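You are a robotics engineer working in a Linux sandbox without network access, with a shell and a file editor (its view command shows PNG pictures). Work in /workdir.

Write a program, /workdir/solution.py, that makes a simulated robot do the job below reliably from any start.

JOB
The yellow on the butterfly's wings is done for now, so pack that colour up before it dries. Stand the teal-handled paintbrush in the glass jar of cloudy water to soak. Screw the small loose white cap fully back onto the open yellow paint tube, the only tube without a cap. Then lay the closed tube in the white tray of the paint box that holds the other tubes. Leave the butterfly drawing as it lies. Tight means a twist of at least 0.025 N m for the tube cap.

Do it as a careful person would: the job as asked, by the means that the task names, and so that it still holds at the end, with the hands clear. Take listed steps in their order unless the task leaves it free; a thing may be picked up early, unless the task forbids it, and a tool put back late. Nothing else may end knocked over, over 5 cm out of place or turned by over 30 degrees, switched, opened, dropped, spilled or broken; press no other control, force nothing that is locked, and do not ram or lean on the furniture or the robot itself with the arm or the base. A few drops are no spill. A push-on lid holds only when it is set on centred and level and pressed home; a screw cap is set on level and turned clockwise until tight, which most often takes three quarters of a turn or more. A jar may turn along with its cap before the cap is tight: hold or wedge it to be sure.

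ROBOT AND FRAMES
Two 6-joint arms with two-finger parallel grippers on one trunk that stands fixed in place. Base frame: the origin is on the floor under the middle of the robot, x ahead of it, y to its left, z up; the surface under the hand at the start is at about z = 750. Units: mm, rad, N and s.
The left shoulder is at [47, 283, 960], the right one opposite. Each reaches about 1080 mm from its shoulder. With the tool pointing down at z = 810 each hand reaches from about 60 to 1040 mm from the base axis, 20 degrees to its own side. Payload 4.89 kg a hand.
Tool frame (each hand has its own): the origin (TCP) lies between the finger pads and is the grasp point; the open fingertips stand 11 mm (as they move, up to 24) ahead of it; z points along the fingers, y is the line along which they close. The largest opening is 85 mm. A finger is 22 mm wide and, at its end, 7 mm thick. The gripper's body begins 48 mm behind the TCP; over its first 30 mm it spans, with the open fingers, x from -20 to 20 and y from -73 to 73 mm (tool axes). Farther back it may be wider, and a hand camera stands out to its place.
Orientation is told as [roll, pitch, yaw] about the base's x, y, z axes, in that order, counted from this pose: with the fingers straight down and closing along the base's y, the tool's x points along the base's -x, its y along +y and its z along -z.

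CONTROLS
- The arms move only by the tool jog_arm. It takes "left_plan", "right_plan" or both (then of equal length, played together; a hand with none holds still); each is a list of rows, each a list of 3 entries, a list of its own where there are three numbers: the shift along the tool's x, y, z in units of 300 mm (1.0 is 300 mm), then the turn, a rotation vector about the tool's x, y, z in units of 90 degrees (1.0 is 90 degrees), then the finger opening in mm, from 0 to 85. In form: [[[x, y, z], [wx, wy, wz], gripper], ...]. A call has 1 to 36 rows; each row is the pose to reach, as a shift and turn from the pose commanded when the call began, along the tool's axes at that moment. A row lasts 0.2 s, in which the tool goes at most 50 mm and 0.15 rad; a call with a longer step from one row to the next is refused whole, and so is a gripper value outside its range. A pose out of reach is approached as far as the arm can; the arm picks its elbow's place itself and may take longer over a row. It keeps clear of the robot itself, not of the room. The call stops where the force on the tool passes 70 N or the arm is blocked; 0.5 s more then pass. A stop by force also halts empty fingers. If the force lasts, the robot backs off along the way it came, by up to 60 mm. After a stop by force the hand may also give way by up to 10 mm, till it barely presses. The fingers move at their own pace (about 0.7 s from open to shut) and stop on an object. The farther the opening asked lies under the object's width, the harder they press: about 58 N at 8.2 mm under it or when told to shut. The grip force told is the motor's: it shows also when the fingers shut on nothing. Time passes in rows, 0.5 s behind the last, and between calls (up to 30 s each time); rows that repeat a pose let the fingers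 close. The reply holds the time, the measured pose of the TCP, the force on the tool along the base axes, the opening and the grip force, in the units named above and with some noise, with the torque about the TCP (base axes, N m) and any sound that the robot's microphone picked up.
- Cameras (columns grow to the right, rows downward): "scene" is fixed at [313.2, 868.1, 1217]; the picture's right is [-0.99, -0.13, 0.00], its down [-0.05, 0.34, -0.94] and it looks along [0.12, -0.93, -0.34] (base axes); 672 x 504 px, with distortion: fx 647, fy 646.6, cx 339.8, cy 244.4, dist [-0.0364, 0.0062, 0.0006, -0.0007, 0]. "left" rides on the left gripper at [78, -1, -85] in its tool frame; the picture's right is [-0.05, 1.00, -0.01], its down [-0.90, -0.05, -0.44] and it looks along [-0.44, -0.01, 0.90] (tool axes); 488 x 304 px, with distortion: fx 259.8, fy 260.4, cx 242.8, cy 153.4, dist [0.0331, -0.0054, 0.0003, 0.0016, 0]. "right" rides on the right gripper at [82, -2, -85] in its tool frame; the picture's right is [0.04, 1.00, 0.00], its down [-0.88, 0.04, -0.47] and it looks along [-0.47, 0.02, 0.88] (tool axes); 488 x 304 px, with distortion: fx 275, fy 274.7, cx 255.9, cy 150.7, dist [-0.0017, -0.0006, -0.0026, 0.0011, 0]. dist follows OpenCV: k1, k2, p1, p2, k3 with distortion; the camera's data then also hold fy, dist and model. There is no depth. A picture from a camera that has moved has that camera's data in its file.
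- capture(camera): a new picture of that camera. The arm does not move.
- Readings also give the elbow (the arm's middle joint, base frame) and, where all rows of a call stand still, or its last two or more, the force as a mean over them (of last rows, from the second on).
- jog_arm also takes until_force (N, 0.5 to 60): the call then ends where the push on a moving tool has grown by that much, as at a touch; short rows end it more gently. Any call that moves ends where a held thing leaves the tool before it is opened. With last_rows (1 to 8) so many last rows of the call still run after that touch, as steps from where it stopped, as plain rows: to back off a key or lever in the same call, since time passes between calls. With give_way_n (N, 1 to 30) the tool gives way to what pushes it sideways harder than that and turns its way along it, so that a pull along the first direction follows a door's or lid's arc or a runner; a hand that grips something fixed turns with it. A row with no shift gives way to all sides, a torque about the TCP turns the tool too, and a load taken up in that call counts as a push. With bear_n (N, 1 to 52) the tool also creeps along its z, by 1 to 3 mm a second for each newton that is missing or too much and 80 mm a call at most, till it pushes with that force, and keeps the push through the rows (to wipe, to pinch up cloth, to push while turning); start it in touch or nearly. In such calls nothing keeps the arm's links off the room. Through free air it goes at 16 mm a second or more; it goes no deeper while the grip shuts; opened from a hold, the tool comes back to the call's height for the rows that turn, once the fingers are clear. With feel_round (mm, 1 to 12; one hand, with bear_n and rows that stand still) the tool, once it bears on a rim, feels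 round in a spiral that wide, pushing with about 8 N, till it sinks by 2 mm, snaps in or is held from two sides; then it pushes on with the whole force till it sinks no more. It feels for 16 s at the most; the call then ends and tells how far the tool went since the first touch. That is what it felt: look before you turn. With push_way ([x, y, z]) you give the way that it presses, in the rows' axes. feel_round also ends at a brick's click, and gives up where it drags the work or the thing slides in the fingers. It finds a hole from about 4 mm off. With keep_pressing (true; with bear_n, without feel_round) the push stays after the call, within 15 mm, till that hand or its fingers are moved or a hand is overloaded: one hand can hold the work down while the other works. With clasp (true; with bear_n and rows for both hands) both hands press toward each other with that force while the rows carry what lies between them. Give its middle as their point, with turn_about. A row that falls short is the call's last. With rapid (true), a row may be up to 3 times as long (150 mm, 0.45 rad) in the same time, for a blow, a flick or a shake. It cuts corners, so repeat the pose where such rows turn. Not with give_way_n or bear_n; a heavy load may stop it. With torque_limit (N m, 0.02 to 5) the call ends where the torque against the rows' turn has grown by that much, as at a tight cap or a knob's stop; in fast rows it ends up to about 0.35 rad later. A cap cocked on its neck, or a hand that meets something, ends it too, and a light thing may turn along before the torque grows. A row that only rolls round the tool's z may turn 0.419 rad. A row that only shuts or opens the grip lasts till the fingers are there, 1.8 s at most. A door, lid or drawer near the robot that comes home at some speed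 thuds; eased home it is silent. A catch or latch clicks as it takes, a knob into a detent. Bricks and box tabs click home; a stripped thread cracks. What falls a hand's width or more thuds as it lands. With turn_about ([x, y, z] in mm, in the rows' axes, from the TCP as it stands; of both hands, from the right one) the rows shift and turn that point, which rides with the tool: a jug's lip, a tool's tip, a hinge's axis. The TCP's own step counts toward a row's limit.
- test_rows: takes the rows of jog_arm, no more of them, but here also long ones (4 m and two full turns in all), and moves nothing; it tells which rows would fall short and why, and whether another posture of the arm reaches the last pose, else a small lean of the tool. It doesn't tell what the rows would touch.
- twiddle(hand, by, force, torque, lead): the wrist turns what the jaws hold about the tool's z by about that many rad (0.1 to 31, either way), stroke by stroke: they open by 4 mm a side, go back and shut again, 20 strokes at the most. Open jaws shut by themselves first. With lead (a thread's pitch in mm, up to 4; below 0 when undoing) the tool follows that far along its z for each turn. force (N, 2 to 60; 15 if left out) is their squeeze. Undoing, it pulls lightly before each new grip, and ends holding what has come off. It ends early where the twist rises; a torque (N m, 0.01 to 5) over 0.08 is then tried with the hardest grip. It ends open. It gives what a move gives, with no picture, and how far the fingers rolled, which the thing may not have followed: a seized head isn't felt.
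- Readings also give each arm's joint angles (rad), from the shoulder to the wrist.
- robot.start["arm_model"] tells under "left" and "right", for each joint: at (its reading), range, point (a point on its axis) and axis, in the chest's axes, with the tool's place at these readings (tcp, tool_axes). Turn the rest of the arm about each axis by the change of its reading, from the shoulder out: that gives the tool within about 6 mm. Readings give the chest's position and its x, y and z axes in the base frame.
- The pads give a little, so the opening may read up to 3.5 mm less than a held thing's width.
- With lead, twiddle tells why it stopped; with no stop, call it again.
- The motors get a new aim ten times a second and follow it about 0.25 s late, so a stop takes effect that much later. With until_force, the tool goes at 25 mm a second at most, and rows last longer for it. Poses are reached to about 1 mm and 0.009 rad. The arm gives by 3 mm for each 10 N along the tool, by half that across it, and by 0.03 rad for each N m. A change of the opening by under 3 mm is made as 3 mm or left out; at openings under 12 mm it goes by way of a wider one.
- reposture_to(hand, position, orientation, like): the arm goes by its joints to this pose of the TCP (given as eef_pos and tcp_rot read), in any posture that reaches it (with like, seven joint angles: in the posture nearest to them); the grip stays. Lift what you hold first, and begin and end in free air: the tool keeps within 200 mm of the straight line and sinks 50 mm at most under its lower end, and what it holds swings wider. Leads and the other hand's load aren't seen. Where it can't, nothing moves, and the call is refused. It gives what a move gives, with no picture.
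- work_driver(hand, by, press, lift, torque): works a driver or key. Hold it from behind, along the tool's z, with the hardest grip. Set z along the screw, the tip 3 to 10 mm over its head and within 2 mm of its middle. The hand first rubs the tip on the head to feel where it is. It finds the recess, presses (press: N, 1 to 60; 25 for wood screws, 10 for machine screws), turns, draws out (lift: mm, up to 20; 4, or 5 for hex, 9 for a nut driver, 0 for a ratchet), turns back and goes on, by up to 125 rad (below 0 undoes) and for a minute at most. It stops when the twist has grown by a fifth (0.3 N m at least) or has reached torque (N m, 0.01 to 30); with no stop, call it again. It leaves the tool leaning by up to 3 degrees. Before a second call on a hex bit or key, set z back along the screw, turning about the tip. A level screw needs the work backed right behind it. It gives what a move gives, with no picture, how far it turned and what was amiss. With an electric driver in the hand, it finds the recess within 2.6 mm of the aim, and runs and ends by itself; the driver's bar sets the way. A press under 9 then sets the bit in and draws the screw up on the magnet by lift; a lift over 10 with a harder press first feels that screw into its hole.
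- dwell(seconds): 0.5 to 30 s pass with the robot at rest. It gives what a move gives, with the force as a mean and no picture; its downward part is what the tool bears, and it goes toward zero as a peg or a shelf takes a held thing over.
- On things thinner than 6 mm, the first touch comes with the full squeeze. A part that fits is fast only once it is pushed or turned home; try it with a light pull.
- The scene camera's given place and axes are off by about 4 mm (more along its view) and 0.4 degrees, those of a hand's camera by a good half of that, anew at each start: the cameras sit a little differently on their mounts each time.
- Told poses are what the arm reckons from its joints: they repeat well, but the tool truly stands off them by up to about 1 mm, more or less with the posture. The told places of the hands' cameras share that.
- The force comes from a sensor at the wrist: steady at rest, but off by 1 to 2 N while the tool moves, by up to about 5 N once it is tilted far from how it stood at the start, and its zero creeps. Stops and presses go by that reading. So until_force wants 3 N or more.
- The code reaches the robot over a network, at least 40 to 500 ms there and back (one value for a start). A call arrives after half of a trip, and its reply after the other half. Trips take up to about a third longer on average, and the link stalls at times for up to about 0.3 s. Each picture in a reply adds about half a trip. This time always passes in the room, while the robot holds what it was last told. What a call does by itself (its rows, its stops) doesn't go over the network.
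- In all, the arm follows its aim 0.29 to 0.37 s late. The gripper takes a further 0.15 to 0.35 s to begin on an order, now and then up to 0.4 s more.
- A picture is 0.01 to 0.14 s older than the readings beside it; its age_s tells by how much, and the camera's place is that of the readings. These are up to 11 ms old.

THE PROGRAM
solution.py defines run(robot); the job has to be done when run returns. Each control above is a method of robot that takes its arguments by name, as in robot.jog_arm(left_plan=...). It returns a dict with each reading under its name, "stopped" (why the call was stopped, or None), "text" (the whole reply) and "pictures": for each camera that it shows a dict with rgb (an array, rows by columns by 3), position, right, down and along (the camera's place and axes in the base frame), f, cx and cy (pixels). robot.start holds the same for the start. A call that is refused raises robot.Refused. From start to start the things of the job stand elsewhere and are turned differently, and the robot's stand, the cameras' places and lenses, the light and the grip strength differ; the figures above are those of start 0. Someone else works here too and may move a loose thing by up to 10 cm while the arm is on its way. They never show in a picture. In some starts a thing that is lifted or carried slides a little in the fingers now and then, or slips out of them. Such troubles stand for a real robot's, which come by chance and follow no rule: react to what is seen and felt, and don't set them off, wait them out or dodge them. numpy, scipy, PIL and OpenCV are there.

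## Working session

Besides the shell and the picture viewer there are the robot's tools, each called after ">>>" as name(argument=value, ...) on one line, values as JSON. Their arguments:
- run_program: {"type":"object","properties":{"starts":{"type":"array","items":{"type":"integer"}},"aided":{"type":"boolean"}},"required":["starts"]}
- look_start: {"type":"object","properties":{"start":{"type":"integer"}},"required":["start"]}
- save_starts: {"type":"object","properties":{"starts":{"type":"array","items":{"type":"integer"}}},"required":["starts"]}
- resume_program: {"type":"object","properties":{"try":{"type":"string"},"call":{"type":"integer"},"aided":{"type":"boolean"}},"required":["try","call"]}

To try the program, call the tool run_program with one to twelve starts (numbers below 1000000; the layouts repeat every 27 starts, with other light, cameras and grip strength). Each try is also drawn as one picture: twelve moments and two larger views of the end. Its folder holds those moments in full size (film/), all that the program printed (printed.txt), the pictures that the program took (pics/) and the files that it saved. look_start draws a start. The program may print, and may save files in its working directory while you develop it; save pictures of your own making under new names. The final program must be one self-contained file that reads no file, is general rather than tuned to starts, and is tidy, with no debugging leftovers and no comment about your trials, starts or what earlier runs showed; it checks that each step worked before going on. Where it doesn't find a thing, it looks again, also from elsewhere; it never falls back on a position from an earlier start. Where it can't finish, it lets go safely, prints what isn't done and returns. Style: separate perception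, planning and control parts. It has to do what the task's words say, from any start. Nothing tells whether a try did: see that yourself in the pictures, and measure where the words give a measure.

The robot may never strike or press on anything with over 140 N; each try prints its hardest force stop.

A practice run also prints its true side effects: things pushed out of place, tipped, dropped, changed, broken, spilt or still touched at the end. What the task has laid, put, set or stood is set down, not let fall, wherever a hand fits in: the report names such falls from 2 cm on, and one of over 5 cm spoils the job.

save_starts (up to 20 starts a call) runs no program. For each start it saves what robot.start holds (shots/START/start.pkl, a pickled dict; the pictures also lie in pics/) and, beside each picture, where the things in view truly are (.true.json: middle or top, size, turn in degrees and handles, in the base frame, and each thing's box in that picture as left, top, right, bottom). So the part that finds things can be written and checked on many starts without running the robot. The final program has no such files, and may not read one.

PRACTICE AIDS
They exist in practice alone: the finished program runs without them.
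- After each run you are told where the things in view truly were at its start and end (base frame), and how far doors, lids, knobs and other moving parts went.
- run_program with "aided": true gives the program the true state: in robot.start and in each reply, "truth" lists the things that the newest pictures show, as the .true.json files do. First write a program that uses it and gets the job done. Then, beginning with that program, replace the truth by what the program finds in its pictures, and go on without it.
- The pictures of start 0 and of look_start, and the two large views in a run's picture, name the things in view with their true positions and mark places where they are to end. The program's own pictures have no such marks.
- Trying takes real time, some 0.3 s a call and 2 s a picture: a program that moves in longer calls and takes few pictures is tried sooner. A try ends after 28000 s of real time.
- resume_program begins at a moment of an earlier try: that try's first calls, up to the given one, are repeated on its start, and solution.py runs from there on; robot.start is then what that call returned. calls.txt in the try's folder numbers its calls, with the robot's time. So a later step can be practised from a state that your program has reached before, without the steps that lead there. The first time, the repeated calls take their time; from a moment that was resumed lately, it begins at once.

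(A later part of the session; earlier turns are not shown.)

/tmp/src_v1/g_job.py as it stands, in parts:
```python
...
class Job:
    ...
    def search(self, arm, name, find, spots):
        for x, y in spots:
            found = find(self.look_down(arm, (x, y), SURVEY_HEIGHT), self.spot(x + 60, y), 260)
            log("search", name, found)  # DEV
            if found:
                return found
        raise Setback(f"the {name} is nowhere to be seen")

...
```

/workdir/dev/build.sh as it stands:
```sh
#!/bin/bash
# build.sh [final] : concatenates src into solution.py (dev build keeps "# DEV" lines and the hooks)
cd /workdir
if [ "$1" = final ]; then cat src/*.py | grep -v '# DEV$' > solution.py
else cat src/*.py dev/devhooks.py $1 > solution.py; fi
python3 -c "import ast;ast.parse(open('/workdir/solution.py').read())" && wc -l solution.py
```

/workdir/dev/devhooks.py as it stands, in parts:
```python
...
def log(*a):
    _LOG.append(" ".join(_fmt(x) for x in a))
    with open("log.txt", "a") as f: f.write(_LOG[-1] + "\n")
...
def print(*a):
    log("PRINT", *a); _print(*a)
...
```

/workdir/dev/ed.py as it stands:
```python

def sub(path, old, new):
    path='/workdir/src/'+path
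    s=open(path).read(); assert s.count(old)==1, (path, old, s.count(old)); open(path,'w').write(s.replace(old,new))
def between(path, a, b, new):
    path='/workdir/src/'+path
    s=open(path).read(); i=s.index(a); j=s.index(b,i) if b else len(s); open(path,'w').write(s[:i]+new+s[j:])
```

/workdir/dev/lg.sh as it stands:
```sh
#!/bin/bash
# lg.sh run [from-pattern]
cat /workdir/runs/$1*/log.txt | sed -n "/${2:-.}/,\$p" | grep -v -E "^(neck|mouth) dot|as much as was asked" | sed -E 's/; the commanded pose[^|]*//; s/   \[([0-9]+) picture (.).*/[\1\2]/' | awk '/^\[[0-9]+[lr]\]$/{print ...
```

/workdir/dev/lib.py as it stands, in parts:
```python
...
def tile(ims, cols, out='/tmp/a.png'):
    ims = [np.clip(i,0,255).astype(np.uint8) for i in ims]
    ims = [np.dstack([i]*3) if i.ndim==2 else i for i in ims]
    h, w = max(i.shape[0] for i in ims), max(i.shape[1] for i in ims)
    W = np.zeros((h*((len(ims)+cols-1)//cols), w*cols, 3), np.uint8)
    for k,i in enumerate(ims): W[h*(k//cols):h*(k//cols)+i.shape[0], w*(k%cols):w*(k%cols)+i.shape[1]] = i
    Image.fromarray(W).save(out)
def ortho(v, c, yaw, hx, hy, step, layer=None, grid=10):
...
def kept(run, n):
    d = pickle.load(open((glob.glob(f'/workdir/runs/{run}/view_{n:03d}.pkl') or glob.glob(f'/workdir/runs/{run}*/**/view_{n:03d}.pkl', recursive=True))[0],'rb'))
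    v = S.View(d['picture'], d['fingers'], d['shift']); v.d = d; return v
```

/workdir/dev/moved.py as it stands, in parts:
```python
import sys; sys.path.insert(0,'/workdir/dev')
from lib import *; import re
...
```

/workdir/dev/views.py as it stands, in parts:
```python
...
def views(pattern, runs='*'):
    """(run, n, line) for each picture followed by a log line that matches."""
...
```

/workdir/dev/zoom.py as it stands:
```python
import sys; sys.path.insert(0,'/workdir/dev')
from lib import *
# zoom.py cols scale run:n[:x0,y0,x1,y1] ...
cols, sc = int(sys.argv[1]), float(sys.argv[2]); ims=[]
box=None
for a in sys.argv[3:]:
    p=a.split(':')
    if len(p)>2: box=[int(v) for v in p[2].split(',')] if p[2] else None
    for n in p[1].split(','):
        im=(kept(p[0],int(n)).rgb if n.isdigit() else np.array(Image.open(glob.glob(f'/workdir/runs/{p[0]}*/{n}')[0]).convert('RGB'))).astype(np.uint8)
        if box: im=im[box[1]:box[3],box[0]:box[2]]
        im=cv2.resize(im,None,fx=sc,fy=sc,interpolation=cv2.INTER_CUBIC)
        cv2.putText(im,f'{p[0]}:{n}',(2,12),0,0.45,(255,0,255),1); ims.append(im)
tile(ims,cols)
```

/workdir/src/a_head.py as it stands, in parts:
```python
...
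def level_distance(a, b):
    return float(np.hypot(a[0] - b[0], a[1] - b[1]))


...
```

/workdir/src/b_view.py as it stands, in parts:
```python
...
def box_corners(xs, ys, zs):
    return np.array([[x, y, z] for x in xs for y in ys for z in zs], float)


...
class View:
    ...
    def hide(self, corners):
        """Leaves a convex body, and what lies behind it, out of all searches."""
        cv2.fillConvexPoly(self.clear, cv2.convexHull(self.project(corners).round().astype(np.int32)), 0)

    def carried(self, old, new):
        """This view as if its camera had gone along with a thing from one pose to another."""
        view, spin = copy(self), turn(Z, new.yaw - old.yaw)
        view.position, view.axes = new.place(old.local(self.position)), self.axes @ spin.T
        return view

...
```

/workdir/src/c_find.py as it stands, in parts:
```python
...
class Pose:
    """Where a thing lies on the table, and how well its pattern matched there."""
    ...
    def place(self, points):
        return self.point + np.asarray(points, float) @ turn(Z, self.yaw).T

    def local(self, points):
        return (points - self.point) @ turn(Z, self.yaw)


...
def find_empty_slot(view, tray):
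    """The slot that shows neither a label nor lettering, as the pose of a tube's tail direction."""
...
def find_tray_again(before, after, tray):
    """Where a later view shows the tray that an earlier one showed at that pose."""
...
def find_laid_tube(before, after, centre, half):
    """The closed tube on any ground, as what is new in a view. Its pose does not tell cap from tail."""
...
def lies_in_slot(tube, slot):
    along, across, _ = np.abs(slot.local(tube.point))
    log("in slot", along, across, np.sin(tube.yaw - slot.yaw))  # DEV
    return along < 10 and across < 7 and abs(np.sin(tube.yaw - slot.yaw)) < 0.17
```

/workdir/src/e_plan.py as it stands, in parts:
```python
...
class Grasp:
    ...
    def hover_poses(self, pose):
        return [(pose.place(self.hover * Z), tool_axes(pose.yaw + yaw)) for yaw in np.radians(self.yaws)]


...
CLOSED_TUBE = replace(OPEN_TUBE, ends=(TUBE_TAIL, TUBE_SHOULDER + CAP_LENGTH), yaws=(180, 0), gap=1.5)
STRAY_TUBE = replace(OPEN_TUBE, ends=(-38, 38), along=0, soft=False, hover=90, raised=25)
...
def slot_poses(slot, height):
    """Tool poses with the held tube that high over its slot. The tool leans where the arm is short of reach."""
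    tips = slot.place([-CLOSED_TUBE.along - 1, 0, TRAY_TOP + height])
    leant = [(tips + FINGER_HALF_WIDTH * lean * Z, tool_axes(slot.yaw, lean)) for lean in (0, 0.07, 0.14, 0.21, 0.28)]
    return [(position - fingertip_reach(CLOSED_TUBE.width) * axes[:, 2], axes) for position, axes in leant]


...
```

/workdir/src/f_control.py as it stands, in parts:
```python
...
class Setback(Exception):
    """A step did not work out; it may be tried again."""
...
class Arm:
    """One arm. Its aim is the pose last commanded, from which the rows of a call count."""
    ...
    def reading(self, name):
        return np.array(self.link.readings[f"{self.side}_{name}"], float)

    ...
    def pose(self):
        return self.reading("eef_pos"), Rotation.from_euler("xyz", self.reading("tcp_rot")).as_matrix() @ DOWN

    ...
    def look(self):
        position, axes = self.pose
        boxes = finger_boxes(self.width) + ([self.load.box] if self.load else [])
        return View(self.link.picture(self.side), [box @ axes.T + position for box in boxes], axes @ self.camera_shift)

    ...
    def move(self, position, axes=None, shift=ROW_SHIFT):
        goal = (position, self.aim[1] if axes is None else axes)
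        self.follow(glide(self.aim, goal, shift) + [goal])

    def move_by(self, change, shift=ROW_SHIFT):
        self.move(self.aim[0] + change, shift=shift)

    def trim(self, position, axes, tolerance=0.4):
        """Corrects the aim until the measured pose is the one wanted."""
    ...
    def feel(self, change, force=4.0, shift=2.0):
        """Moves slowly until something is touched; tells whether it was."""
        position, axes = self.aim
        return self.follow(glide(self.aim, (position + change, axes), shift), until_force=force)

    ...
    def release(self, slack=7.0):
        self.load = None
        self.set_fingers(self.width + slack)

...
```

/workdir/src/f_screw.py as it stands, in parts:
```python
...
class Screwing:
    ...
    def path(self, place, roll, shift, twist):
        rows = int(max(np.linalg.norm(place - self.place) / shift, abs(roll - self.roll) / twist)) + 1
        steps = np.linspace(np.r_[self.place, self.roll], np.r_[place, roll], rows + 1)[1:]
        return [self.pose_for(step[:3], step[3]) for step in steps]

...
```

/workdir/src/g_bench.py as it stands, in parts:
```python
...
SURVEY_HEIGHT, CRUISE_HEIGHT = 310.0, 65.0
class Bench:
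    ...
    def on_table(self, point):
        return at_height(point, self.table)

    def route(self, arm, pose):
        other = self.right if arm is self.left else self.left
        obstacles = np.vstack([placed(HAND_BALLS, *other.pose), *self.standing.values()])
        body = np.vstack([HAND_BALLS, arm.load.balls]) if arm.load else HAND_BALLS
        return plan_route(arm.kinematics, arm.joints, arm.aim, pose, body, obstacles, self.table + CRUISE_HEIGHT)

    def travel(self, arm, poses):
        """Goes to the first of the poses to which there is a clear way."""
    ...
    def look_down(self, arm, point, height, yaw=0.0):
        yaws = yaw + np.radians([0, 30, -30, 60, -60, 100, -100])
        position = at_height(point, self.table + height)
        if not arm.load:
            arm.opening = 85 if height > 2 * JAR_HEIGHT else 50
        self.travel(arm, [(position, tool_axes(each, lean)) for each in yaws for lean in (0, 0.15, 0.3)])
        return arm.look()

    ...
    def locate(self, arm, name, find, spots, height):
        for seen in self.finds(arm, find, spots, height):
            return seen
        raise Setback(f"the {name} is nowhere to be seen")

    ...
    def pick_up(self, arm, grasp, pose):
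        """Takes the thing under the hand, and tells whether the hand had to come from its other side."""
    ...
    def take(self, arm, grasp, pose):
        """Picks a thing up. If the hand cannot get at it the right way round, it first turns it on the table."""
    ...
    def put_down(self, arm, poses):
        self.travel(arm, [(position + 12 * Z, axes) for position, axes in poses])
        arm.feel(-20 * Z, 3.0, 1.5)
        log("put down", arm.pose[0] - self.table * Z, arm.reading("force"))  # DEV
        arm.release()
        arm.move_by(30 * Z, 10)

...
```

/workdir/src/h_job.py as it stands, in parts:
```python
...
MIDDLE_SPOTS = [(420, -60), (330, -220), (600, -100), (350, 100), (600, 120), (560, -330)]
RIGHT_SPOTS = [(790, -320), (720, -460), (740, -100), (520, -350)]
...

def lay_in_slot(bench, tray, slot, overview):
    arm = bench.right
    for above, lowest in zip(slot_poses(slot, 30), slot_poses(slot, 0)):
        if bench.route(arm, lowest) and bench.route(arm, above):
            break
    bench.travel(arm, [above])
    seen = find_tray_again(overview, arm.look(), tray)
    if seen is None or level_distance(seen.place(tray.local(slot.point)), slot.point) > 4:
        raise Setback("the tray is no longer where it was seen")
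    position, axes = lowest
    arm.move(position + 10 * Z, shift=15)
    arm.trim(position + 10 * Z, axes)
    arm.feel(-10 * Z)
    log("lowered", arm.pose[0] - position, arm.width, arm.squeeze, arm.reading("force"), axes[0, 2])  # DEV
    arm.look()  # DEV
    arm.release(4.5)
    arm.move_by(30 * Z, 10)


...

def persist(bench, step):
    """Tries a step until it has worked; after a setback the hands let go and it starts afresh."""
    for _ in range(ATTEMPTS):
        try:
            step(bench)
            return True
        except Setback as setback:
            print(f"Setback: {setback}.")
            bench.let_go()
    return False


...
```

```bash
cd /workdir && cat > /tmp/e.py <<'E'
import sys; sys.path.insert(0,'/workdir/dev')
from ed import *
between('h_job.py','def lay_in_slot(','def persist(','''class Stowing:
    """The closed tube's way to the tray. Pictures taken beforehand tell afterwards where it has come to lie."""

    def __init__(self, bench, tube):
        self.bench, self.arm = bench, bench.right
        self.way = bench.look_down(self.arm, tube.point + [120, -80, 0], SURVEY_HEIGHT)
        self.way.hide(tube.place(box_corners((-50, 55), (-22, 22), (0, 15))))
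        self.way_pose = self.arm.aim
        self.tray = bench.locate(self.arm, "tray", find_tray, RIGHT_SPOTS, 190)
        self.overview, self.overview_pose = self.arm.look(), self.arm.aim
        self.slot = find_empty_slot(self.overview, self.tray)
        log("slot", self.slot)  # DEV
        if self.slot is None:
            raise Setback("the tray shows no empty slot")

    def slot_of(self, tray):
        return Pose(tray.place(self.tray.local(self.slot.point)), tray.yaw)

    def look_from(self, pose):
        self.bench.travel(self.arm, [pose])
        return self.arm.look()

    def lay_in_slot(self):
        for above, lowest in zip(slot_poses(self.slot, 30), slot_poses(self.slot, 0)):
            if self.bench.route(self.arm, lowest) and self.bench.route(self.arm, above):
                break
        tray = find_tray_again(self.overview, self.look_from(above), self.tray)
        if tray is None or level_distance(self.slot_of(tray).point, self.slot.point) > 5:
            raise Setback("the tray is no longer where it was seen")
        position, axes = lowest
        self.arm.move(position + 10 * Z, shift=15)
        self.arm.trim(position + 10 * Z, axes)
        self.arm.feel(-10 * Z)
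        log("lowered", self.arm.pose[0] - position, self.arm.width, self.arm.squeeze, self.arm.reading("force"), axes[0, 2])  # DEV
        self.arm.look()  # DEV
        self.arm.release(4.5)
        self.arm.move_by(30 * Z, 10)

    def find_stray_tube(self):
        """The tube's pose, or None if it lies in its slot."""
        self.arm.opening = 85
        view = self.look_from(self.overview_pose)
        tray = find_tray_again(self.overview, view, self.tray) or self.tray
        tube = find_laid_tube(self.overview.carried(self.tray, tray), view, tray.point, 260)
        if tube and lies_in_slot(tube, self.slot_of(tray)):
            return None
        middle = self.bench.on_table(self.way_pose[0] + 80 * X)
        tube = tube or find_laid_tube(self.way, self.look_from(self.way_pose), middle, 260)
        if tube is None:
            raise Setback("the tube does not show in its slot")
        return tube


def stow_tube(bench):
    arm = bench.right
    tube = bench.locate(arm, "tube", find_tube, MIDDLE_SPOTS, CLOSED_TUBE.hover)
    stowing = Stowing(bench, tube)
    bench.take(arm, CLOSED_TUBE, tube)
    home = arm.load.home
    with suppress(Dropped):
        stowing.lay_in_slot()
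    for _ in range(3):
        stray = stowing.find_stray_tube()
        if stray is None:
            return
        with suppress(Dropped):
            bench.travel(arm, STRAY_TUBE.hover_poses(stray))
            bench.pick_up(arm, STRAY_TUBE, stray)
            bench.put_down(arm, [home])
            break
    raise Setback("the tube came to lie outside its slot")


''')
sub('h_job.py','''        except Setback as setback:
''','''        except (Setback, ValueError, IndexError, ArithmeticError, cv2.error) as setback:
            log(__import__("traceback").format_exc().strip().split("\\n")[-3:-1])  # DEV
''')
E
python3 /tmp/e.py
cat > dev/inject.py <<'E'


# fault injection: INJECT = list of (side, load name, predicate(arm, poses) -> row index or None)
import inspect as _inspect
_play = Arm.play
_PENDING = []
def _stack():
    return [f.function for f in _inspect.stack(0)]
def _inj_play(self, poses, **options):
    if _PENDING and self.load and self.side == _PENDING[0][0] and self.load.grasp.name == _PENDING[0][1] and len(poses) > 3:
        side, name, where, part = _PENDING[0]
        if all(w in _stack() for w in where.split()):
            k = part(poses) if callable(part) else int(part * (len(poses) - 1))
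            _PENDING.pop(0)
            _play(self, poses[:k + 1])
            was = self.opening
            log("INJECT drop", name, where, self.pose[0])
            self.opening = self.width + 8
            _play(self, [self.aim] * 3)
            self.opening = was
            _play(self, [self.aim] * 6)
            return "the held thing left the tool"
    return _play(self, poses, **options)
Arm.play = _inj_play
def _atx(x):
    return lambda poses: int(np.argmin([abs(p[0] - poses[-1][0][0] - x) for p, _ in poses]))
_run = run
def run(robot):
    key = round(robot.start["left_eef_pos"][0] * 10)
    log("key", key)
    _PENDING.extend(PLANS.get(key, []))
    _run(robot)
E
for d in runs/026_* runs/025_* runs/021_*; do echo -n "$(basename $d) "; head -1 $d/trace.txt | grep -o "R \[[0-9.]*" ; done; python3 - <<'E'
import pickle
for s in range(17):
    d=pickle.load(open(f'/workdir/shots/{s}/start.pkl','rb')); print(s,d['right_eef_pos'][0],end='; ')
E
```

```text
026_start11 R [537.2
026_start27 R [651.6
026_start29 R [570.8
026_start31 R [526.4
026_start32 R [631.0
026_start33 R [530.0
026_start34 R [510.7
026_start42 R [638.1
025_start11 R [537.2
025_start14 R [518.4
025_start15 R [630.4
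025_start16 R [585.9
025_start3 R [547.7
025_start9 R [696.0
021_start1 R [553.9
021_start10 R [541.6
021_start11 R [537.2
021_start12 R [627.9
021_start13 R [495.2
021_start3 R [547.7
021_start8 R [660.7
021_start9 R [696.0
0 662.6; 1 554.1; 2 605.9; 3 547.8; 4 651.8; 5 605.4; 6 537.6; 7 513.0; 8 660.7; 9 696.0; 10 541.7; 11 537.3; 12 627.9; 13 495.0; 14 518.6; 15 630.4; 16 585.9; 
```

```bash
cd /workdir && python3 - <<'E'
s=open('dev/inject.py').read()
s=s.replace('''        if all(w in _stack() for w in where.split()):
            k = part(poses) if callable(part) else int(part * (len(poses) - 1))
''','''        k = None
        if all(w in _stack() for w in where.split()):
            k = part(poses) if callable(part) else int(part * (len(poses) - 1))
        if k is not None:
''')
s=s[:s.index('def _atx')]+'''def _atx(x):
    return lambda poses: int(np.argmin([abs(p[0] - poses[-1][0][0] - x) for p, _ in poses]))
def _leant(part):
    return lambda poses: int(part * (len(poses) - 1)) if poses[-1][1][2, 2] > -0.7 else None
_KEYS = [662.6, 554.1, 605.9, 547.8, 651.8, 605.4, 537.6, 513.0, 660.7, 696.0, 541.7, 537.3, 627.9, 495.0, 518.6, 630.4, 585.9]
_run = run
def run(robot):
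    key = int(np.argmin(np.abs(np.array(_KEYS) - robot.start["right_eef_pos"][0])))
    log("key", key)
    _PENDING.extend(PLANS.get(key, []))
    _run(robot)
'''
open('dev/inject.py','w').write(s)
E
cat > /tmp/plans.py <<'E'
PLANS = {
 0: [("left","brush","bring_brush_over",0.5), ("right","tube","hold_up",1.0), ("right","tube","lay_in_slot",_atx(-200))],
 1: [("left","brush","bring_brush_over",_leant(1.0)), ("left","cap","hold_up",1.0), ("right","tube","lay_in_slot",_atx(-60))],
 2: [("left","brush","bring_brush_over",_leant(0.5)), ("left","cap","sight",1.0), ("right","tube","lay_in_slot",1.0)],
 4: [("left","brush","bring_brush_over",1.0), ("left","cap","hold_up",0.3), ("right","tube","lay_in_slot",_atx(-130))],
 6: [("right","tube","make_room",0.5), ("left","cap","set_on",0.5), ("right","tube","lay_in_slot",_atx(-250))],
}
E
dev/build.sh "dev/inject.py /tmp/plans.py"
```

```text
1743 solution.py
```

>>> run_program(starts=[0,1,2,4,6], aided=true)

```text
start 0: the program ran to its end; ended at 456 s after 270 calls; force stops 0; side effects: tube lemon yellow was dropped, not set down; lemon yellow paint tube was let fall 5 cm into its place; picture: runs/027_start0/film.png
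truly, at the start (base frame, mm): teal paintbrush middle [562.0, 171.0, 754.0], turned -5.0 degrees; water jar middle [471.0, 248.0, 796.0], turned -57.0 degrees; lemon yellow paint tube middle [487.0, -73.0, 755.0], turned -97.0 degrees; moulded tube tray middle [859.0, -419.0, 757.0], turned -97.0 degrees; butterfly drawing middle [807.0, -180.0, 751.0], its own corners [[672.0, -58.0, 751.0], [647.0, -267.0, 751.0], [942.0, -302.0, 751.0], [967.0, -94.0, 751.0]], 100% lying open; paint-stained palette middle [660.0, -405.0, 759.0], turned -79.0 degrees; tube cap middle [792.0, -339.0, 760.0], turned 83.0 degrees; tube cap middle [789.0, -356.0, 760.0], turned 83.0 degrees; tube cap middle [786.0, -372.0, 760.0], turned 83.0 degrees; tube cap middle [785.0, -390.0, 760.0], turned 83.0 degrees; tube cap middle [783.0, -406.0, 760.0], turned 83.0 degrees; crimson lake paint tube middle [828.0, -343.0, 760.0], turned 83.0 degrees; scarlet lake paint tube middle [825.0, -360.0, 760.0], turned 83.0 degrees; tube cap middle [781.0, -424.0, 760.0], turned 83.0 degrees; burnt sienna paint tube middle [823.0, -377.0, 760.0], turned 83.0 degrees; vermilion paint tube middle [821.0, -394.0, 760.0], turned 83.0 degrees
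truly, at the end (base frame, mm): teal paintbrush middle [448.0, 278.0, 838.0], turned 5.0 degrees; water jar middle [452.0, 255.0, 796.0], turned -57.0 degrees; lemon yellow paint tube middle [435.0, -134.0, 755.0], turned 176.0 degrees; moulded tube tray middle [859.0, -419.0, 757.0], turned -97.0 degrees; butterfly drawing middle [807.0, -180.0, 751.0], its own corners [[672.0, -58.0, 751.0], [647.0, -267.0, 751.0], [942.0, -302.0, 751.0], [967.0, -94.0, 751.0]], 100% lying open; paint-stained palette middle [660.0, -405.0, 759.0], turned -79.0 degrees; tube cap middle [481.0, -162.0, 756.0], turned -144.0 degrees; mixing dish middle [695.0, -569.0, 761.0], turned -130.0 degrees; ruler middle [756.0, 425.0, 752.0], turned 17.0 degrees; colour test sheet middle [739.0, 230.0, 751.0], its own corners [[634.0, 304.0, 751.0], [633.0, 156.0, 751.0], [843.0, 155.0, 751.0], [844.0, 303.0, 751.0]], 100% lying open; tube cap middle [783.0, -406.0, 760.0], turned 83.0 degrees
Setback: the brush is not in the fingers.
Setback: the fingers did not come down on the table.
Setback: the tube is not in the fingers.
Setback: the tube is nowhere to be seen.
Setback: the tube is nowhere to be seen.
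Setback: the tube is nowhere to be seen.
Setback: the tube is nowhere to be seen.
Setback: the tube is nowhere to be seen.
Setback: the tube is nowhere to be seen.
Not done: the tube is not closed, and not in its tray.

start 1: the program ran to its end; ended at 1219 s after 719 calls; force stops 0; side effects: none; picture: runs/027_start1/film.png
truly, at the start (base frame, mm): teal paintbrush middle [487.0, 275.0, 745.0], turned 6.0 degrees; water jar middle [378.0, 449.0, 788.0], turned 40.0 degrees; lemon yellow paint tube middle [464.0, 20.0, 746.0], turned -86.0 degrees; moulded tube tray middle [896.0, -243.0, 749.0], turned -85.0 degrees; butterfly drawing middle [798.0, -20.0, 742.0], its own corners [[641.0, 73.0, 743.0], [658.0, -136.0, 743.0], [954.0, -112.0, 743.0], [937.0, 97.0, 743.0]], 100% lying open; tube cap middle [492.0, -73.0, 748.0], turned -48.0 degrees; eraser middle [656.0, 251.0, 747.0], turned -71.0 degrees; colour test sheet middle [648.0, 368.0, 742.0], its own corners [[531.0, 420.0, 743.0], [560.0, 275.0, 743.0], [766.0, 316.0, 743.0], [737.0, 461.0, 743.0]], 100% lying open; paint-stained palette middle [706.0, -268.0, 750.0], turned -119.0 degrees
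truly, at the end (base frame, mm): teal paintbrush middle [375.0, 472.0, 830.0], turned 3.0 degrees; water jar middle [378.0, 449.0, 788.0], turned 40.0 degrees; lemon yellow paint tube middle [892.0, -142.0, 747.0], turned -74.0 degrees; moulded tube tray middle [897.0, -243.0, 749.0], turned -85.0 degrees; butterfly drawing middle [798.0, -20.0, 742.0], its own corners [[641.0, 73.0, 743.0], [658.0, -136.0, 743.0], [954.0, -112.0, 743.0], [937.0, 97.0, 743.0]], 100% lying open; colour test sheet middle [648.0, 368.0, 742.0], its own corners [[531.0, 420.0, 743.0], [560.0, 275.0, 743.0], [766.0, 316.0, 743.0], [737.0, 461.0, 743.0]], 100% lying open; eraser middle [656.0, 251.0, 747.0], turned -71.0 degrees; ruler middle [595.0, 595.0, 743.0], turned -2.0 degrees; mixing dish middle [713.0, -439.0, 752.0], turned -36.0 degrees; paint-stained palette middle [706.0, -268.0, 750.0], turned -119.0 degrees; sketching pencil middle [699.0, 182.0, 745.0], turned -90.0 degrees
Setback: the brush is not in the fingers.
Setback: the brush is nowhere to be seen.
Setback: the brush is nowhere to be seen.
Setback: the brush is nowhere to be seen.
Setback: the brush is nowhere to be seen.
Setback: the brush is nowhere to be seen.
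Setback: the brush is nowhere to be seen.
Not done: the brush does not stand in the jar.
Setback: the cap is not in the fingers.
Setback: the tube came to lie outside its slot.
Setback: the tube is nowhere to be seen.
Setback: the tube is nowhere to be seen.
Setback: the tube is nowhere to be seen.
Setback: the tube is nowhere to be seen.
Setback: the tube is nowhere to be seen.
Setback: the tube is nowhere to be seen.
Not done: the tube is closed, but not in its tray.

start 2: the program ran to its end; ended at 891 s after 387 calls; force stops 6, the hardest at 222 N; side effects: none; picture: runs/027_start2/film.png
truly, at the start (base frame, mm): teal paintbrush middle [491.0, 249.0, 754.0], turned 3.0 degrees; water jar middle [365.0, 330.0, 797.0], turned 100.0 degrees; lemon yellow paint tube middle [452.0, -3.0, 756.0], turned -89.0 degrees; moulded tube tray middle [868.0, -293.0, 758.0], turned -89.0 degrees; butterfly drawing middle [783.0, -64.0, 751.0], its own corners [[632.0, 38.0, 752.0], [637.0, -172.0, 752.0], [934.0, -166.0, 752.0], [929.0, 44.0, 752.0]], 100% lying open; tube cap middle [458.0, -102.0, 757.0], turned -45.0 degrees; paint-stained palette middle [677.0, -315.0, 759.0], turned -63.0 degrees; tube cap middle [791.0, -223.0, 760.0], turned 91.0 degrees; tube cap middle [790.0, -240.0, 760.0], turned 91.0 degrees; tube cap middle [790.0, -257.0, 760.0], turned 91.0 degrees; eraser middle [543.0, 175.0, 756.0], turned -64.0 degrees; tube cap middle [791.0, -274.0, 760.0], turned 91.0 degrees; tube cap middle [791.0, -291.0, 760.0], turned 91.0 degrees; crimson lake paint tube middle [827.0, -222.0, 760.0], turned 91.0 degrees; scarlet lake paint tube middle [826.0, -239.0, 760.0], turned 91.0 degrees; tube cap middle [792.0, -308.0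, 760.0], turned 91.0 degrees
truly, at the end (base frame, mm): teal paintbrush middle [431.0, 349.0, 754.0], turned -135.0 degrees; water jar middle [350.0, 334.0, 797.0], turned 105.0 degrees; lemon yellow paint tube middle [908.0, -218.0, 762.0], turned 97.0 degrees; moulded tube tray middle [868.0, -293.0, 758.0], turned -89.0 degrees; butterfly drawing middle [783.0, -64.0, 751.0], its own corners [[632.0, 38.0, 752.0], [637.0, -172.0, 752.0], [934.0, -166.0, 752.0], [929.0, 44.0, 752.0]], 100% lying open; colour test sheet middle [658.0, 332.0, 751.0], its own corners [[544.0, 392.0, 752.0], [564.0, 245.0, 752.0], [772.0, 273.0, 752.0], [752.0, 420.0, 752.0]], 100% lying open; eraser middle [543.0, 175.0, 756.0], turned -64.0 degrees; paint-stained palette middle [677.0, -315.0, 759.0], turned -63.0 degrees; ruler middle [706.0, 512.0, 752.0], turned 29.0 degrees; mixing dish middle [739.0, -507.0, 761.0], turned -120.0 degrees; cotton rag middle [660.0, -631.0, 756.0], its own corners [[576.0, -592.0, 752.0], [580.0, -695.0, 771.0], [723.0, -634.0, 765.0], [738.0, -561.0, 752.0]], 53% lying open
Setback: the brush is not in the fingers.
Setback: the left arm stopped on its way: stopped in row 3 (left hand): the force on the tool passed its limit at 179 N (the readings are from after the stop); the commanded pose is now the measured one.
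Setback: the left arm stopped on its way: stopped in row 3 (left hand): the force on the tool passed its limit at 116 N (the readings are from after the stop); the commanded pose is now the measured one.
Setback: the left arm stopped on its way: stopped in row 3 (left hand): the force on the tool passed its limit at 189 N (the readings are from after the stop); the commanded pose is now the measured one.
Setback: the left arm stopped on its way: stopped in row 3 (left hand): the force on the tool passed its limit at 202 N (the readings are from after the stop); the commanded pose is now the measured one.
Setback: the left arm stopped on its way: stopped in row 3 (left hand): the force on the tool passed its limit at 210 N (the readings are from after the stop); the commanded pose is now the measured one.
Setback: the left arm stopped on its way: stopped in row 3 (left hand): the force on the tool passed its limit at 222 N (the readings are from after the stop); the commanded pose is now the measured one.
Not done: the brush does not stand in the jar.
Setback: the cap is not in the fingers.

start 4: the program ran to its end; ended at 1103 s after 530 calls; force stops 2, the hardest at 105 N; side effects: none; picture: runs/027_start4/film.png
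truly, at the start (base frame, mm): teal paintbrush middle [535.0, 237.0, 756.0], turned 3.0 degrees; water jar middle [414.0, 106.0, 798.0], turned 10.0 degrees; lemon yellow paint tube middle [495.0, -16.0, 757.0], turned -89.0 degrees; moulded tube tray middle [910.0, -307.0, 759.0], turned -89.0 degrees; butterfly drawing middle [826.0, -77.0, 753.0], its own corners [[676.0, 25.0, 753.0], [680.0, -185.0, 753.0], [977.0, -179.0, 753.0], [973.0, 30.0, 753.0]], 100% lying open; paint-stained palette middle [712.0, -325.0, 761.0], turned -77.0 degrees; eraser middle [649.0, 203.0, 758.0], turned -112.0 degrees; tube cap middle [833.0, -305.0, 762.0], turned 91.0 degrees; tube cap middle [834.0, -322.0, 762.0], turned 91.0 degrees; tube cap middle [834.0, -339.0, 762.0], turned 91.0 degrees; tube cap middle [833.0, -288.0, 762.0], turned 91.0 degrees; tube cap middle [832.0, -271.0, 762.0], turned 91.0 degrees; tube cap middle [834.0, -356.0, 762.0], turned 91.0 degrees; tube cap middle [832.0, -254.0, 762.0], turned 91.0 degrees; tube cap middle [835.0, -373.0, 762.0], turned 91.0 degrees; mixing dish middle [722.0, -497.0, 763.0], turned -65.0 degrees
truly, at the end (base frame, mm): teal paintbrush middle [372.0, 150.0, 840.0], turned 27.0 degrees; water jar middle [382.0, 129.0, 798.0], turned -2.0 degrees; lemon yellow paint tube middle [950.0, -235.0, 763.0], turned 94.0 degrees; moulded tube tray middle [910.0, -308.0, 759.0], turned -89.0 degrees; butterfly drawing middle [826.0, -77.0, 753.0], its own corners [[676.0, 25.0, 753.0], [680.0, -185.0, 753.0], [977.0, -179.0, 753.0], [973.0, 31.0, 753.0]], 100% lying open; colour test sheet middle [702.0, 319.0, 753.0], its own corners [[588.0, 379.0, 753.0], [608.0, 232.0, 753.0], [816.0, 260.0, 753.0], [796.0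, 406.0, 753.0]], 100% lying open; eraser middle [649.0, 203.0, 758.0], turned -112.0 degrees; paint-stained palette middle [712.0, -325.0, 761.0], turned -77.0 degrees; ruler middle [706.0, 498.0, 754.0], turned 14.0 degrees; mixing dish middle [722.0, -497.0, 763.0], turned -65.0 degrees
Setback: the brush is not in the fingers.
Setback: the left arm stopped on its way: stopped in row 3 (left hand): the force on the tool passed its limit at 97 N (the readings are from after the stop); the commanded pose is now the measured one.
Setback: the left arm stopped on its way: stopped in row 3 (left hand): the force on the tool passed its limit at 105 N (the readings are from after the stop); the commanded pose is now the measured one.
Setback: the left arm stopped on its way: it fell short.
Setback: the fingers did not come down on the table.
Setback: the cap is not in the fingers.
Setback: the right hand has no clear way.
Setback: the tube is nowhere to be seen.
Setback: the tube is nowhere to be seen.

start 6: the program ran to its end; ended at 1138 s after 593 calls; force stops 0; side effects: none; picture: runs/027_start6/film.png
truly, at the start (base frame, mm): teal paintbrush middle [501.0, 214.0, 750.0], turned 1.0 degrees; water jar middle [293.0, 386.0, 792.0], turned 1.0 degrees; lemon yellow paint tube middle [455.0, -36.0, 751.0], turned -90.0 degrees; moulded tube tray middle [860.0, -340.0, 753.0], turned -91.0 degrees; butterfly drawing middle [783.0, -108.0, 747.0], its own corners [[635.0, -1.0, 747.0], [633.0, -211.0, 747.0], [930.0, -214.0, 747.0], [932.0, -4.0, 747.0]], 100% lying open; tube cap middle [467.0, -127.0, 752.0], turned -60.0 degrees; colour test sheet middle [670.0, 292.0, 747.0], its own corners [[558.0, 355.0, 747.0], [573.0, 208.0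, 747.0], [782.0, 229.0, 747.0], [767.0, 376.0, 747.0]], 100% lying open; eraser middle [567.0, 174.0, 752.0], turned -96.0 degrees; paint-stained palette middle [660.0, -353.0, 755.0], turned -49.0 degrees; tube cap middle [785.0, -267.0, 756.0], turned 89.0 degrees; tube cap middle [784.0, -284.0, 756.0], turned 89.0 degrees; tube cap middle [783.0, -301.0, 756.0], turned 89.0 degrees; stone paperweight middle [796.0, 417.0, 760.0], turned -49.0 degrees; tube cap middle [784.0, -318.0, 756.0], turned 89.0 degrees; crimson lake paint tube middle [821.0, -267.0, 756.0], turned 89.0 degrees; tube cap middle [783.0, -335.0, 756.0], turned 89.0 degrees
truly, at the end (base frame, mm): teal paintbrush middle [286.0, 408.0, 835.0], turned 30.0 degrees; water jar middle [293.0, 386.0, 792.0], turned 1.0 degrees; lemon yellow paint tube middle [412.0, -223.0, 753.0], turned 142.0 degrees; moulded tube tray middle [860.0, -340.0, 753.0], turned -91.0 degrees; butterfly drawing middle [783.0, -108.0, 747.0], its own corners [[636.0, -1.0, 747.0], [633.0, -211.0, 747.0], [930.0, -214.0, 747.0], [933.0, -4.0, 747.0]], 100% lying open; tube cap middle [389.0, -251.0, 753.0], turned 140.0 degrees; paint-stained palette middle [660.0, -356.0, 755.0], turned -50.0 degrees; eraser middle [567.0, 174.0, 752.0], turned -96.0 degrees; mixing dish middle [642.0, -525.0, 757.0], turned -101.0 degrees; colour test sheet middle [670.0, 292.0, 747.0], its own corners [[558.0, 355.0, 747.0], [573.0, 208.0, 747.0], [782.0, 229.0, 747.0], [767.0, 376.0, 747.0]], 100% lying open; tube cap middle [782.0, -387.0, 756.0], turned 89.0 degrees; tube cap middle [783.0, -370.0, 756.0], turned 89.0 degrees; tube cap middle [783.0, -404.0, 756.0], turned 89.0 degrees; tube cap middle [784.0, -352.0, 756.0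], turned 89.0 degrees; tube cap middle [783.0, -335.0, 756.0], turned 89.0 degrees
Setback: the tube is not in the fingers.
Setback: the cap is not in the fingers.
Setback: the tube came to lie outside its slot.
Setback: the tube is nowhere to be seen.
Setback: the tube is nowhere to be seen.
Setback: the tube is nowhere to be seen.
Setback: the tube is nowhere to be seen.
Setback: the tube is nowhere to be seen.
Setback: the tube is nowhere to be seen.
Not done: the tube is closed, but not in its tray.
```

```bash
cd /workdir
dev/lg.sh 027_start0 "INJECT drop tube" | head -22; echo; dev/lg.sh 027_start6 "^slot" | grep -v squeeze | head -40
```

```text
INJECT drop tube hold_up [450.2, -140.3, 831.0]
  harder 10.55 10.70 0.30
['  File "solution.py", line 959, in check_load', '    raise Dropped(f"the {name} is not in the fingers")']
PRINT Setback: the tube is not in the fingers.
put down [481.0, -163.2, 26.27] [-0.4, -0.1, 0.7]
[155r]survey tube <[436.0, -134.0, 751.0] 88.2d s=0.43>
[157r]close tube None
survey tube None
[159r]survey tube None
[161r]survey tube None
[163r]survey tube None
[165r]survey tube None
[167r]survey tube None
['  File "solution.py", line 1288, in locate', '    raise Setback(f"the {name} is nowhere to be seen")']
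PRINT Setback: the tube is nowhere to be seen.
[174r]survey tube <[435.8, -134.1, 751.0] 88.0d s=0.43>
[176r]close tube None
survey tube None
[178r]survey tube None
[180r]survey tube None
[182r]survey tube None
[184r]survey tube None

slot <[902.8, -267.6, 746.9] -1.2d s=0.01>
[434r]again tube <[413.8, -223.3, 746.9] 227.4d s=0.96>
touch True 746.73 746.93
   [460 t=898.2] stopped in row 1 (right hand): the held thing left the tool| w 22.40 19.20 f 0.00 1.20
   [461 t=899.8] stopped in row 6 (right hand): the held thing left the tool| w 22.40 15.20 f 0.00 2.20
grip tube 12.50 13.70 7.40 [0.5, 0.6, -0.1]
INJECT drop tube lay_in_slot [644.6, -250.8, 815.4]
  harder 9.20 9.70 0.10
[473r]tray again <[860.1, -335.1, 746.9] -1.2d s=0.99> [-0.03, -0.32, 0.0]
laid tube <[808.8, -291.3, 746.9] -90.7d s=0.16>
[475r]laid tube <[650.8, -231.3, 746.7] 0.9d s=0.66>
touch True 747.43 746.73
   [483 t=944.4] stopped in row 1 (right hand): the held thing left the tool| w 22.40 13.10 f 0.10 1.90
grip tube 11.50 12.30 1.90 [0.2, 0.7, 0.0]
put down [402.5, -234.9, 25.38] [0.5, 0.8, 1.0]
['  File "solution.py", line 1641, in stow_tube', '    raise Setback("the tube came to lie outside its slot")']
PRINT Setback: the tube came to lie outside its slot.
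[495r]survey tube None
[497r]survey tube None
[499r]survey tube None
[501r]survey tube None
[503r]survey tube None
[505r]survey tube None
['  File "solution.py", line 1288, in locate', '    raise Setback(f"the {name} is nowhere to be seen")']
PRINT Setback: the tube is nowhere to be seen.
[511r]survey tube None
[513r]survey tube None
[515r]survey tube None
[517r]survey tube None
[519r]survey tube None
[521r]survey tube None
['  File "solution.py", line 1288, in locate', '    raise Setback(f"the {name} is nowhere to be seen")']
PRINT Setback: the tube is nowhere to be seen.
[527r]survey tube None
[529r]survey tube None
[531r]survey tube None
[533r]survey tube None
[535r]survey tube None
[537r]survey tube None
['  File "solution.py", line 1288, in locate', '    raise Setback(f"the {name} is nowhere to be seen")']
```

```bash
cd /workdir && sed -i 's/log(__import__("traceback").format_exc().strip().split("\\n")\[-3:-1\])  # DEV/isinstance(setback, Setback) or log(__import__("traceback").format_exc())  # DEV/' src/h_job.py && grep -n traceback src/h_job.py; sed -i 's/as much as was asked"/as much as was asked|^\\[.  File"/' dev/lg.sh; python3 dev/zoom.py 3 1.05 027_start0:155,157 027_start6:434,475,495,497
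```

```text
263:            isinstance(setback, Setback) or log(__import__("traceback").format_exc())  # DEV
```

View /tmp/a.png

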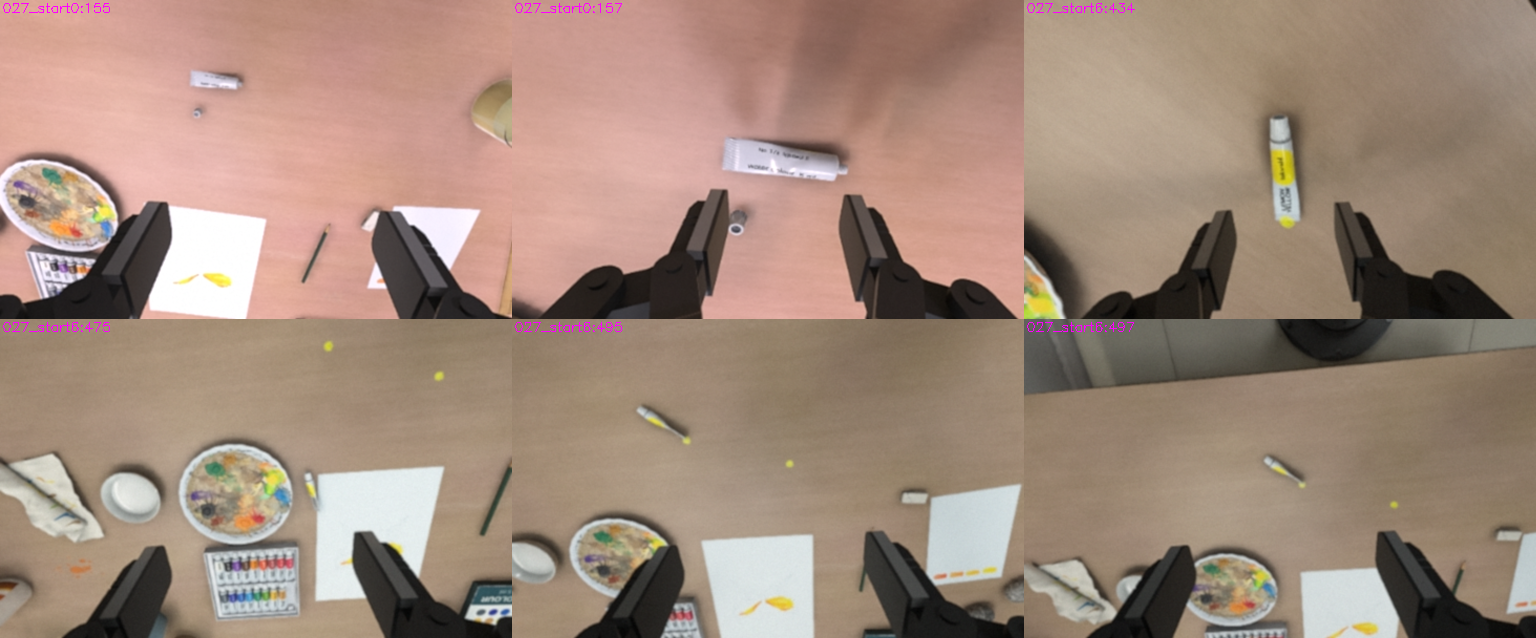

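```bash
cd /workdir && cat > /tmp/t2.py <<'E'
import sys; sys.path.insert(0,'/workdir/dev')
from lib import *; from views import *
for run,n,l in views(r'(close|again) tube','027*'): 
    if 'None' in l or float(re.search(r's=(.*)>',l)[1])<1.1: print(run[4:],n,l[:6]+l[10:],end=' | ')
ims=[]
for run,n,c,yaw in [('027_start0',157,(436,-134,756),1.54),('027_start6',434,(414,-223,752),np.radians(227)),('027_start6',495,(412,-223,752),np.radians(230))]:
    v=kept(run,n); ims+=[ortho(v,c,yaw,55,25,0.25),ortho(v,c,yaw,55,25,0.25,v.cool*600+50,0),ortho(v,c,yaw,55,25,0.25,np.maximum(v.grey,v.yellow)*255,0)]
tile(ims,3)
E
python3 /tmp/t2.py
```

```text
start0 86 again  <[485.0, -76.7, 750.9] -6.9d s=1.05> | start0 157 close  None | start0 176 close  None | start0 195 close  None | start0 214 close  None | start0 233 close  None | start0 252 close  None | start1 215 close  <[463.3, 20.4, 741.8] 3.3d s=0.98> | start1 218 again  <[463.0, 19.1, 741.8] 6.3d s=0.86> | start1 220 again  <[463.0, 20.4, 741.8] 3.1d s=0.98> | start1 234 again  <[463.5, 19.6, 741.8] 3.1d s=0.99> | start1 281 close  <[463.0, 23.6, 741.7] 5.9d s=0.93> | start1 286 again  <[462.8, 23.5, 741.7] 6.6d s=0.95> | start1 412 again  <[462.5, 24.0, 742.1] 5.8d s=1.01> | start1 544 close  <[462.6, 27.5, 741.5] 185.3d s=0.82> | start1 553 again  <[462.5, 27.1, 741.5] 183.7d s=0.86> | start2 354 close  <[453.2, 2.1, 751.3] 178.1d s=1.09> | start2 363 again  <[453.3, 1.9, 751.3] 178.2d s=1.03> | start4 131 again  <[496.1, -15.5, 752.7] 1.1d s=1.04> | start4 196 again  <[496.0, -14.9, 752.8] 0.4d s=1.04> | start4 491 close  <[843.9, -184.5, 753.1] 183.0d s=0.86> | start4 500 again  <[843.7, -184.4, 753.1] 182.7d s=0.85> | start6 39 again  <[455.2, -37.2, 747.0] -0.4d s=1.00> | start6 93 close  <[412.3, -224.2, 746.7] 47.1d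 s=1.07> | start6 98 again  <[412.7, -224.2, 746.7] 47.2d s=1.05> | start6 189 close  <[413.2, -223.8, 747.1] 47.9d s=1.06> | start6 194 again  <[413.2, -224.0, 747.1] 48.0d s=1.06> | start6 425 close  <[415.0, -221.8, 746.9] 227.4d s=0.91> | start6 434 again  <[413.8, -223.3, 746.9] 227.4d s=0.96> | 
```

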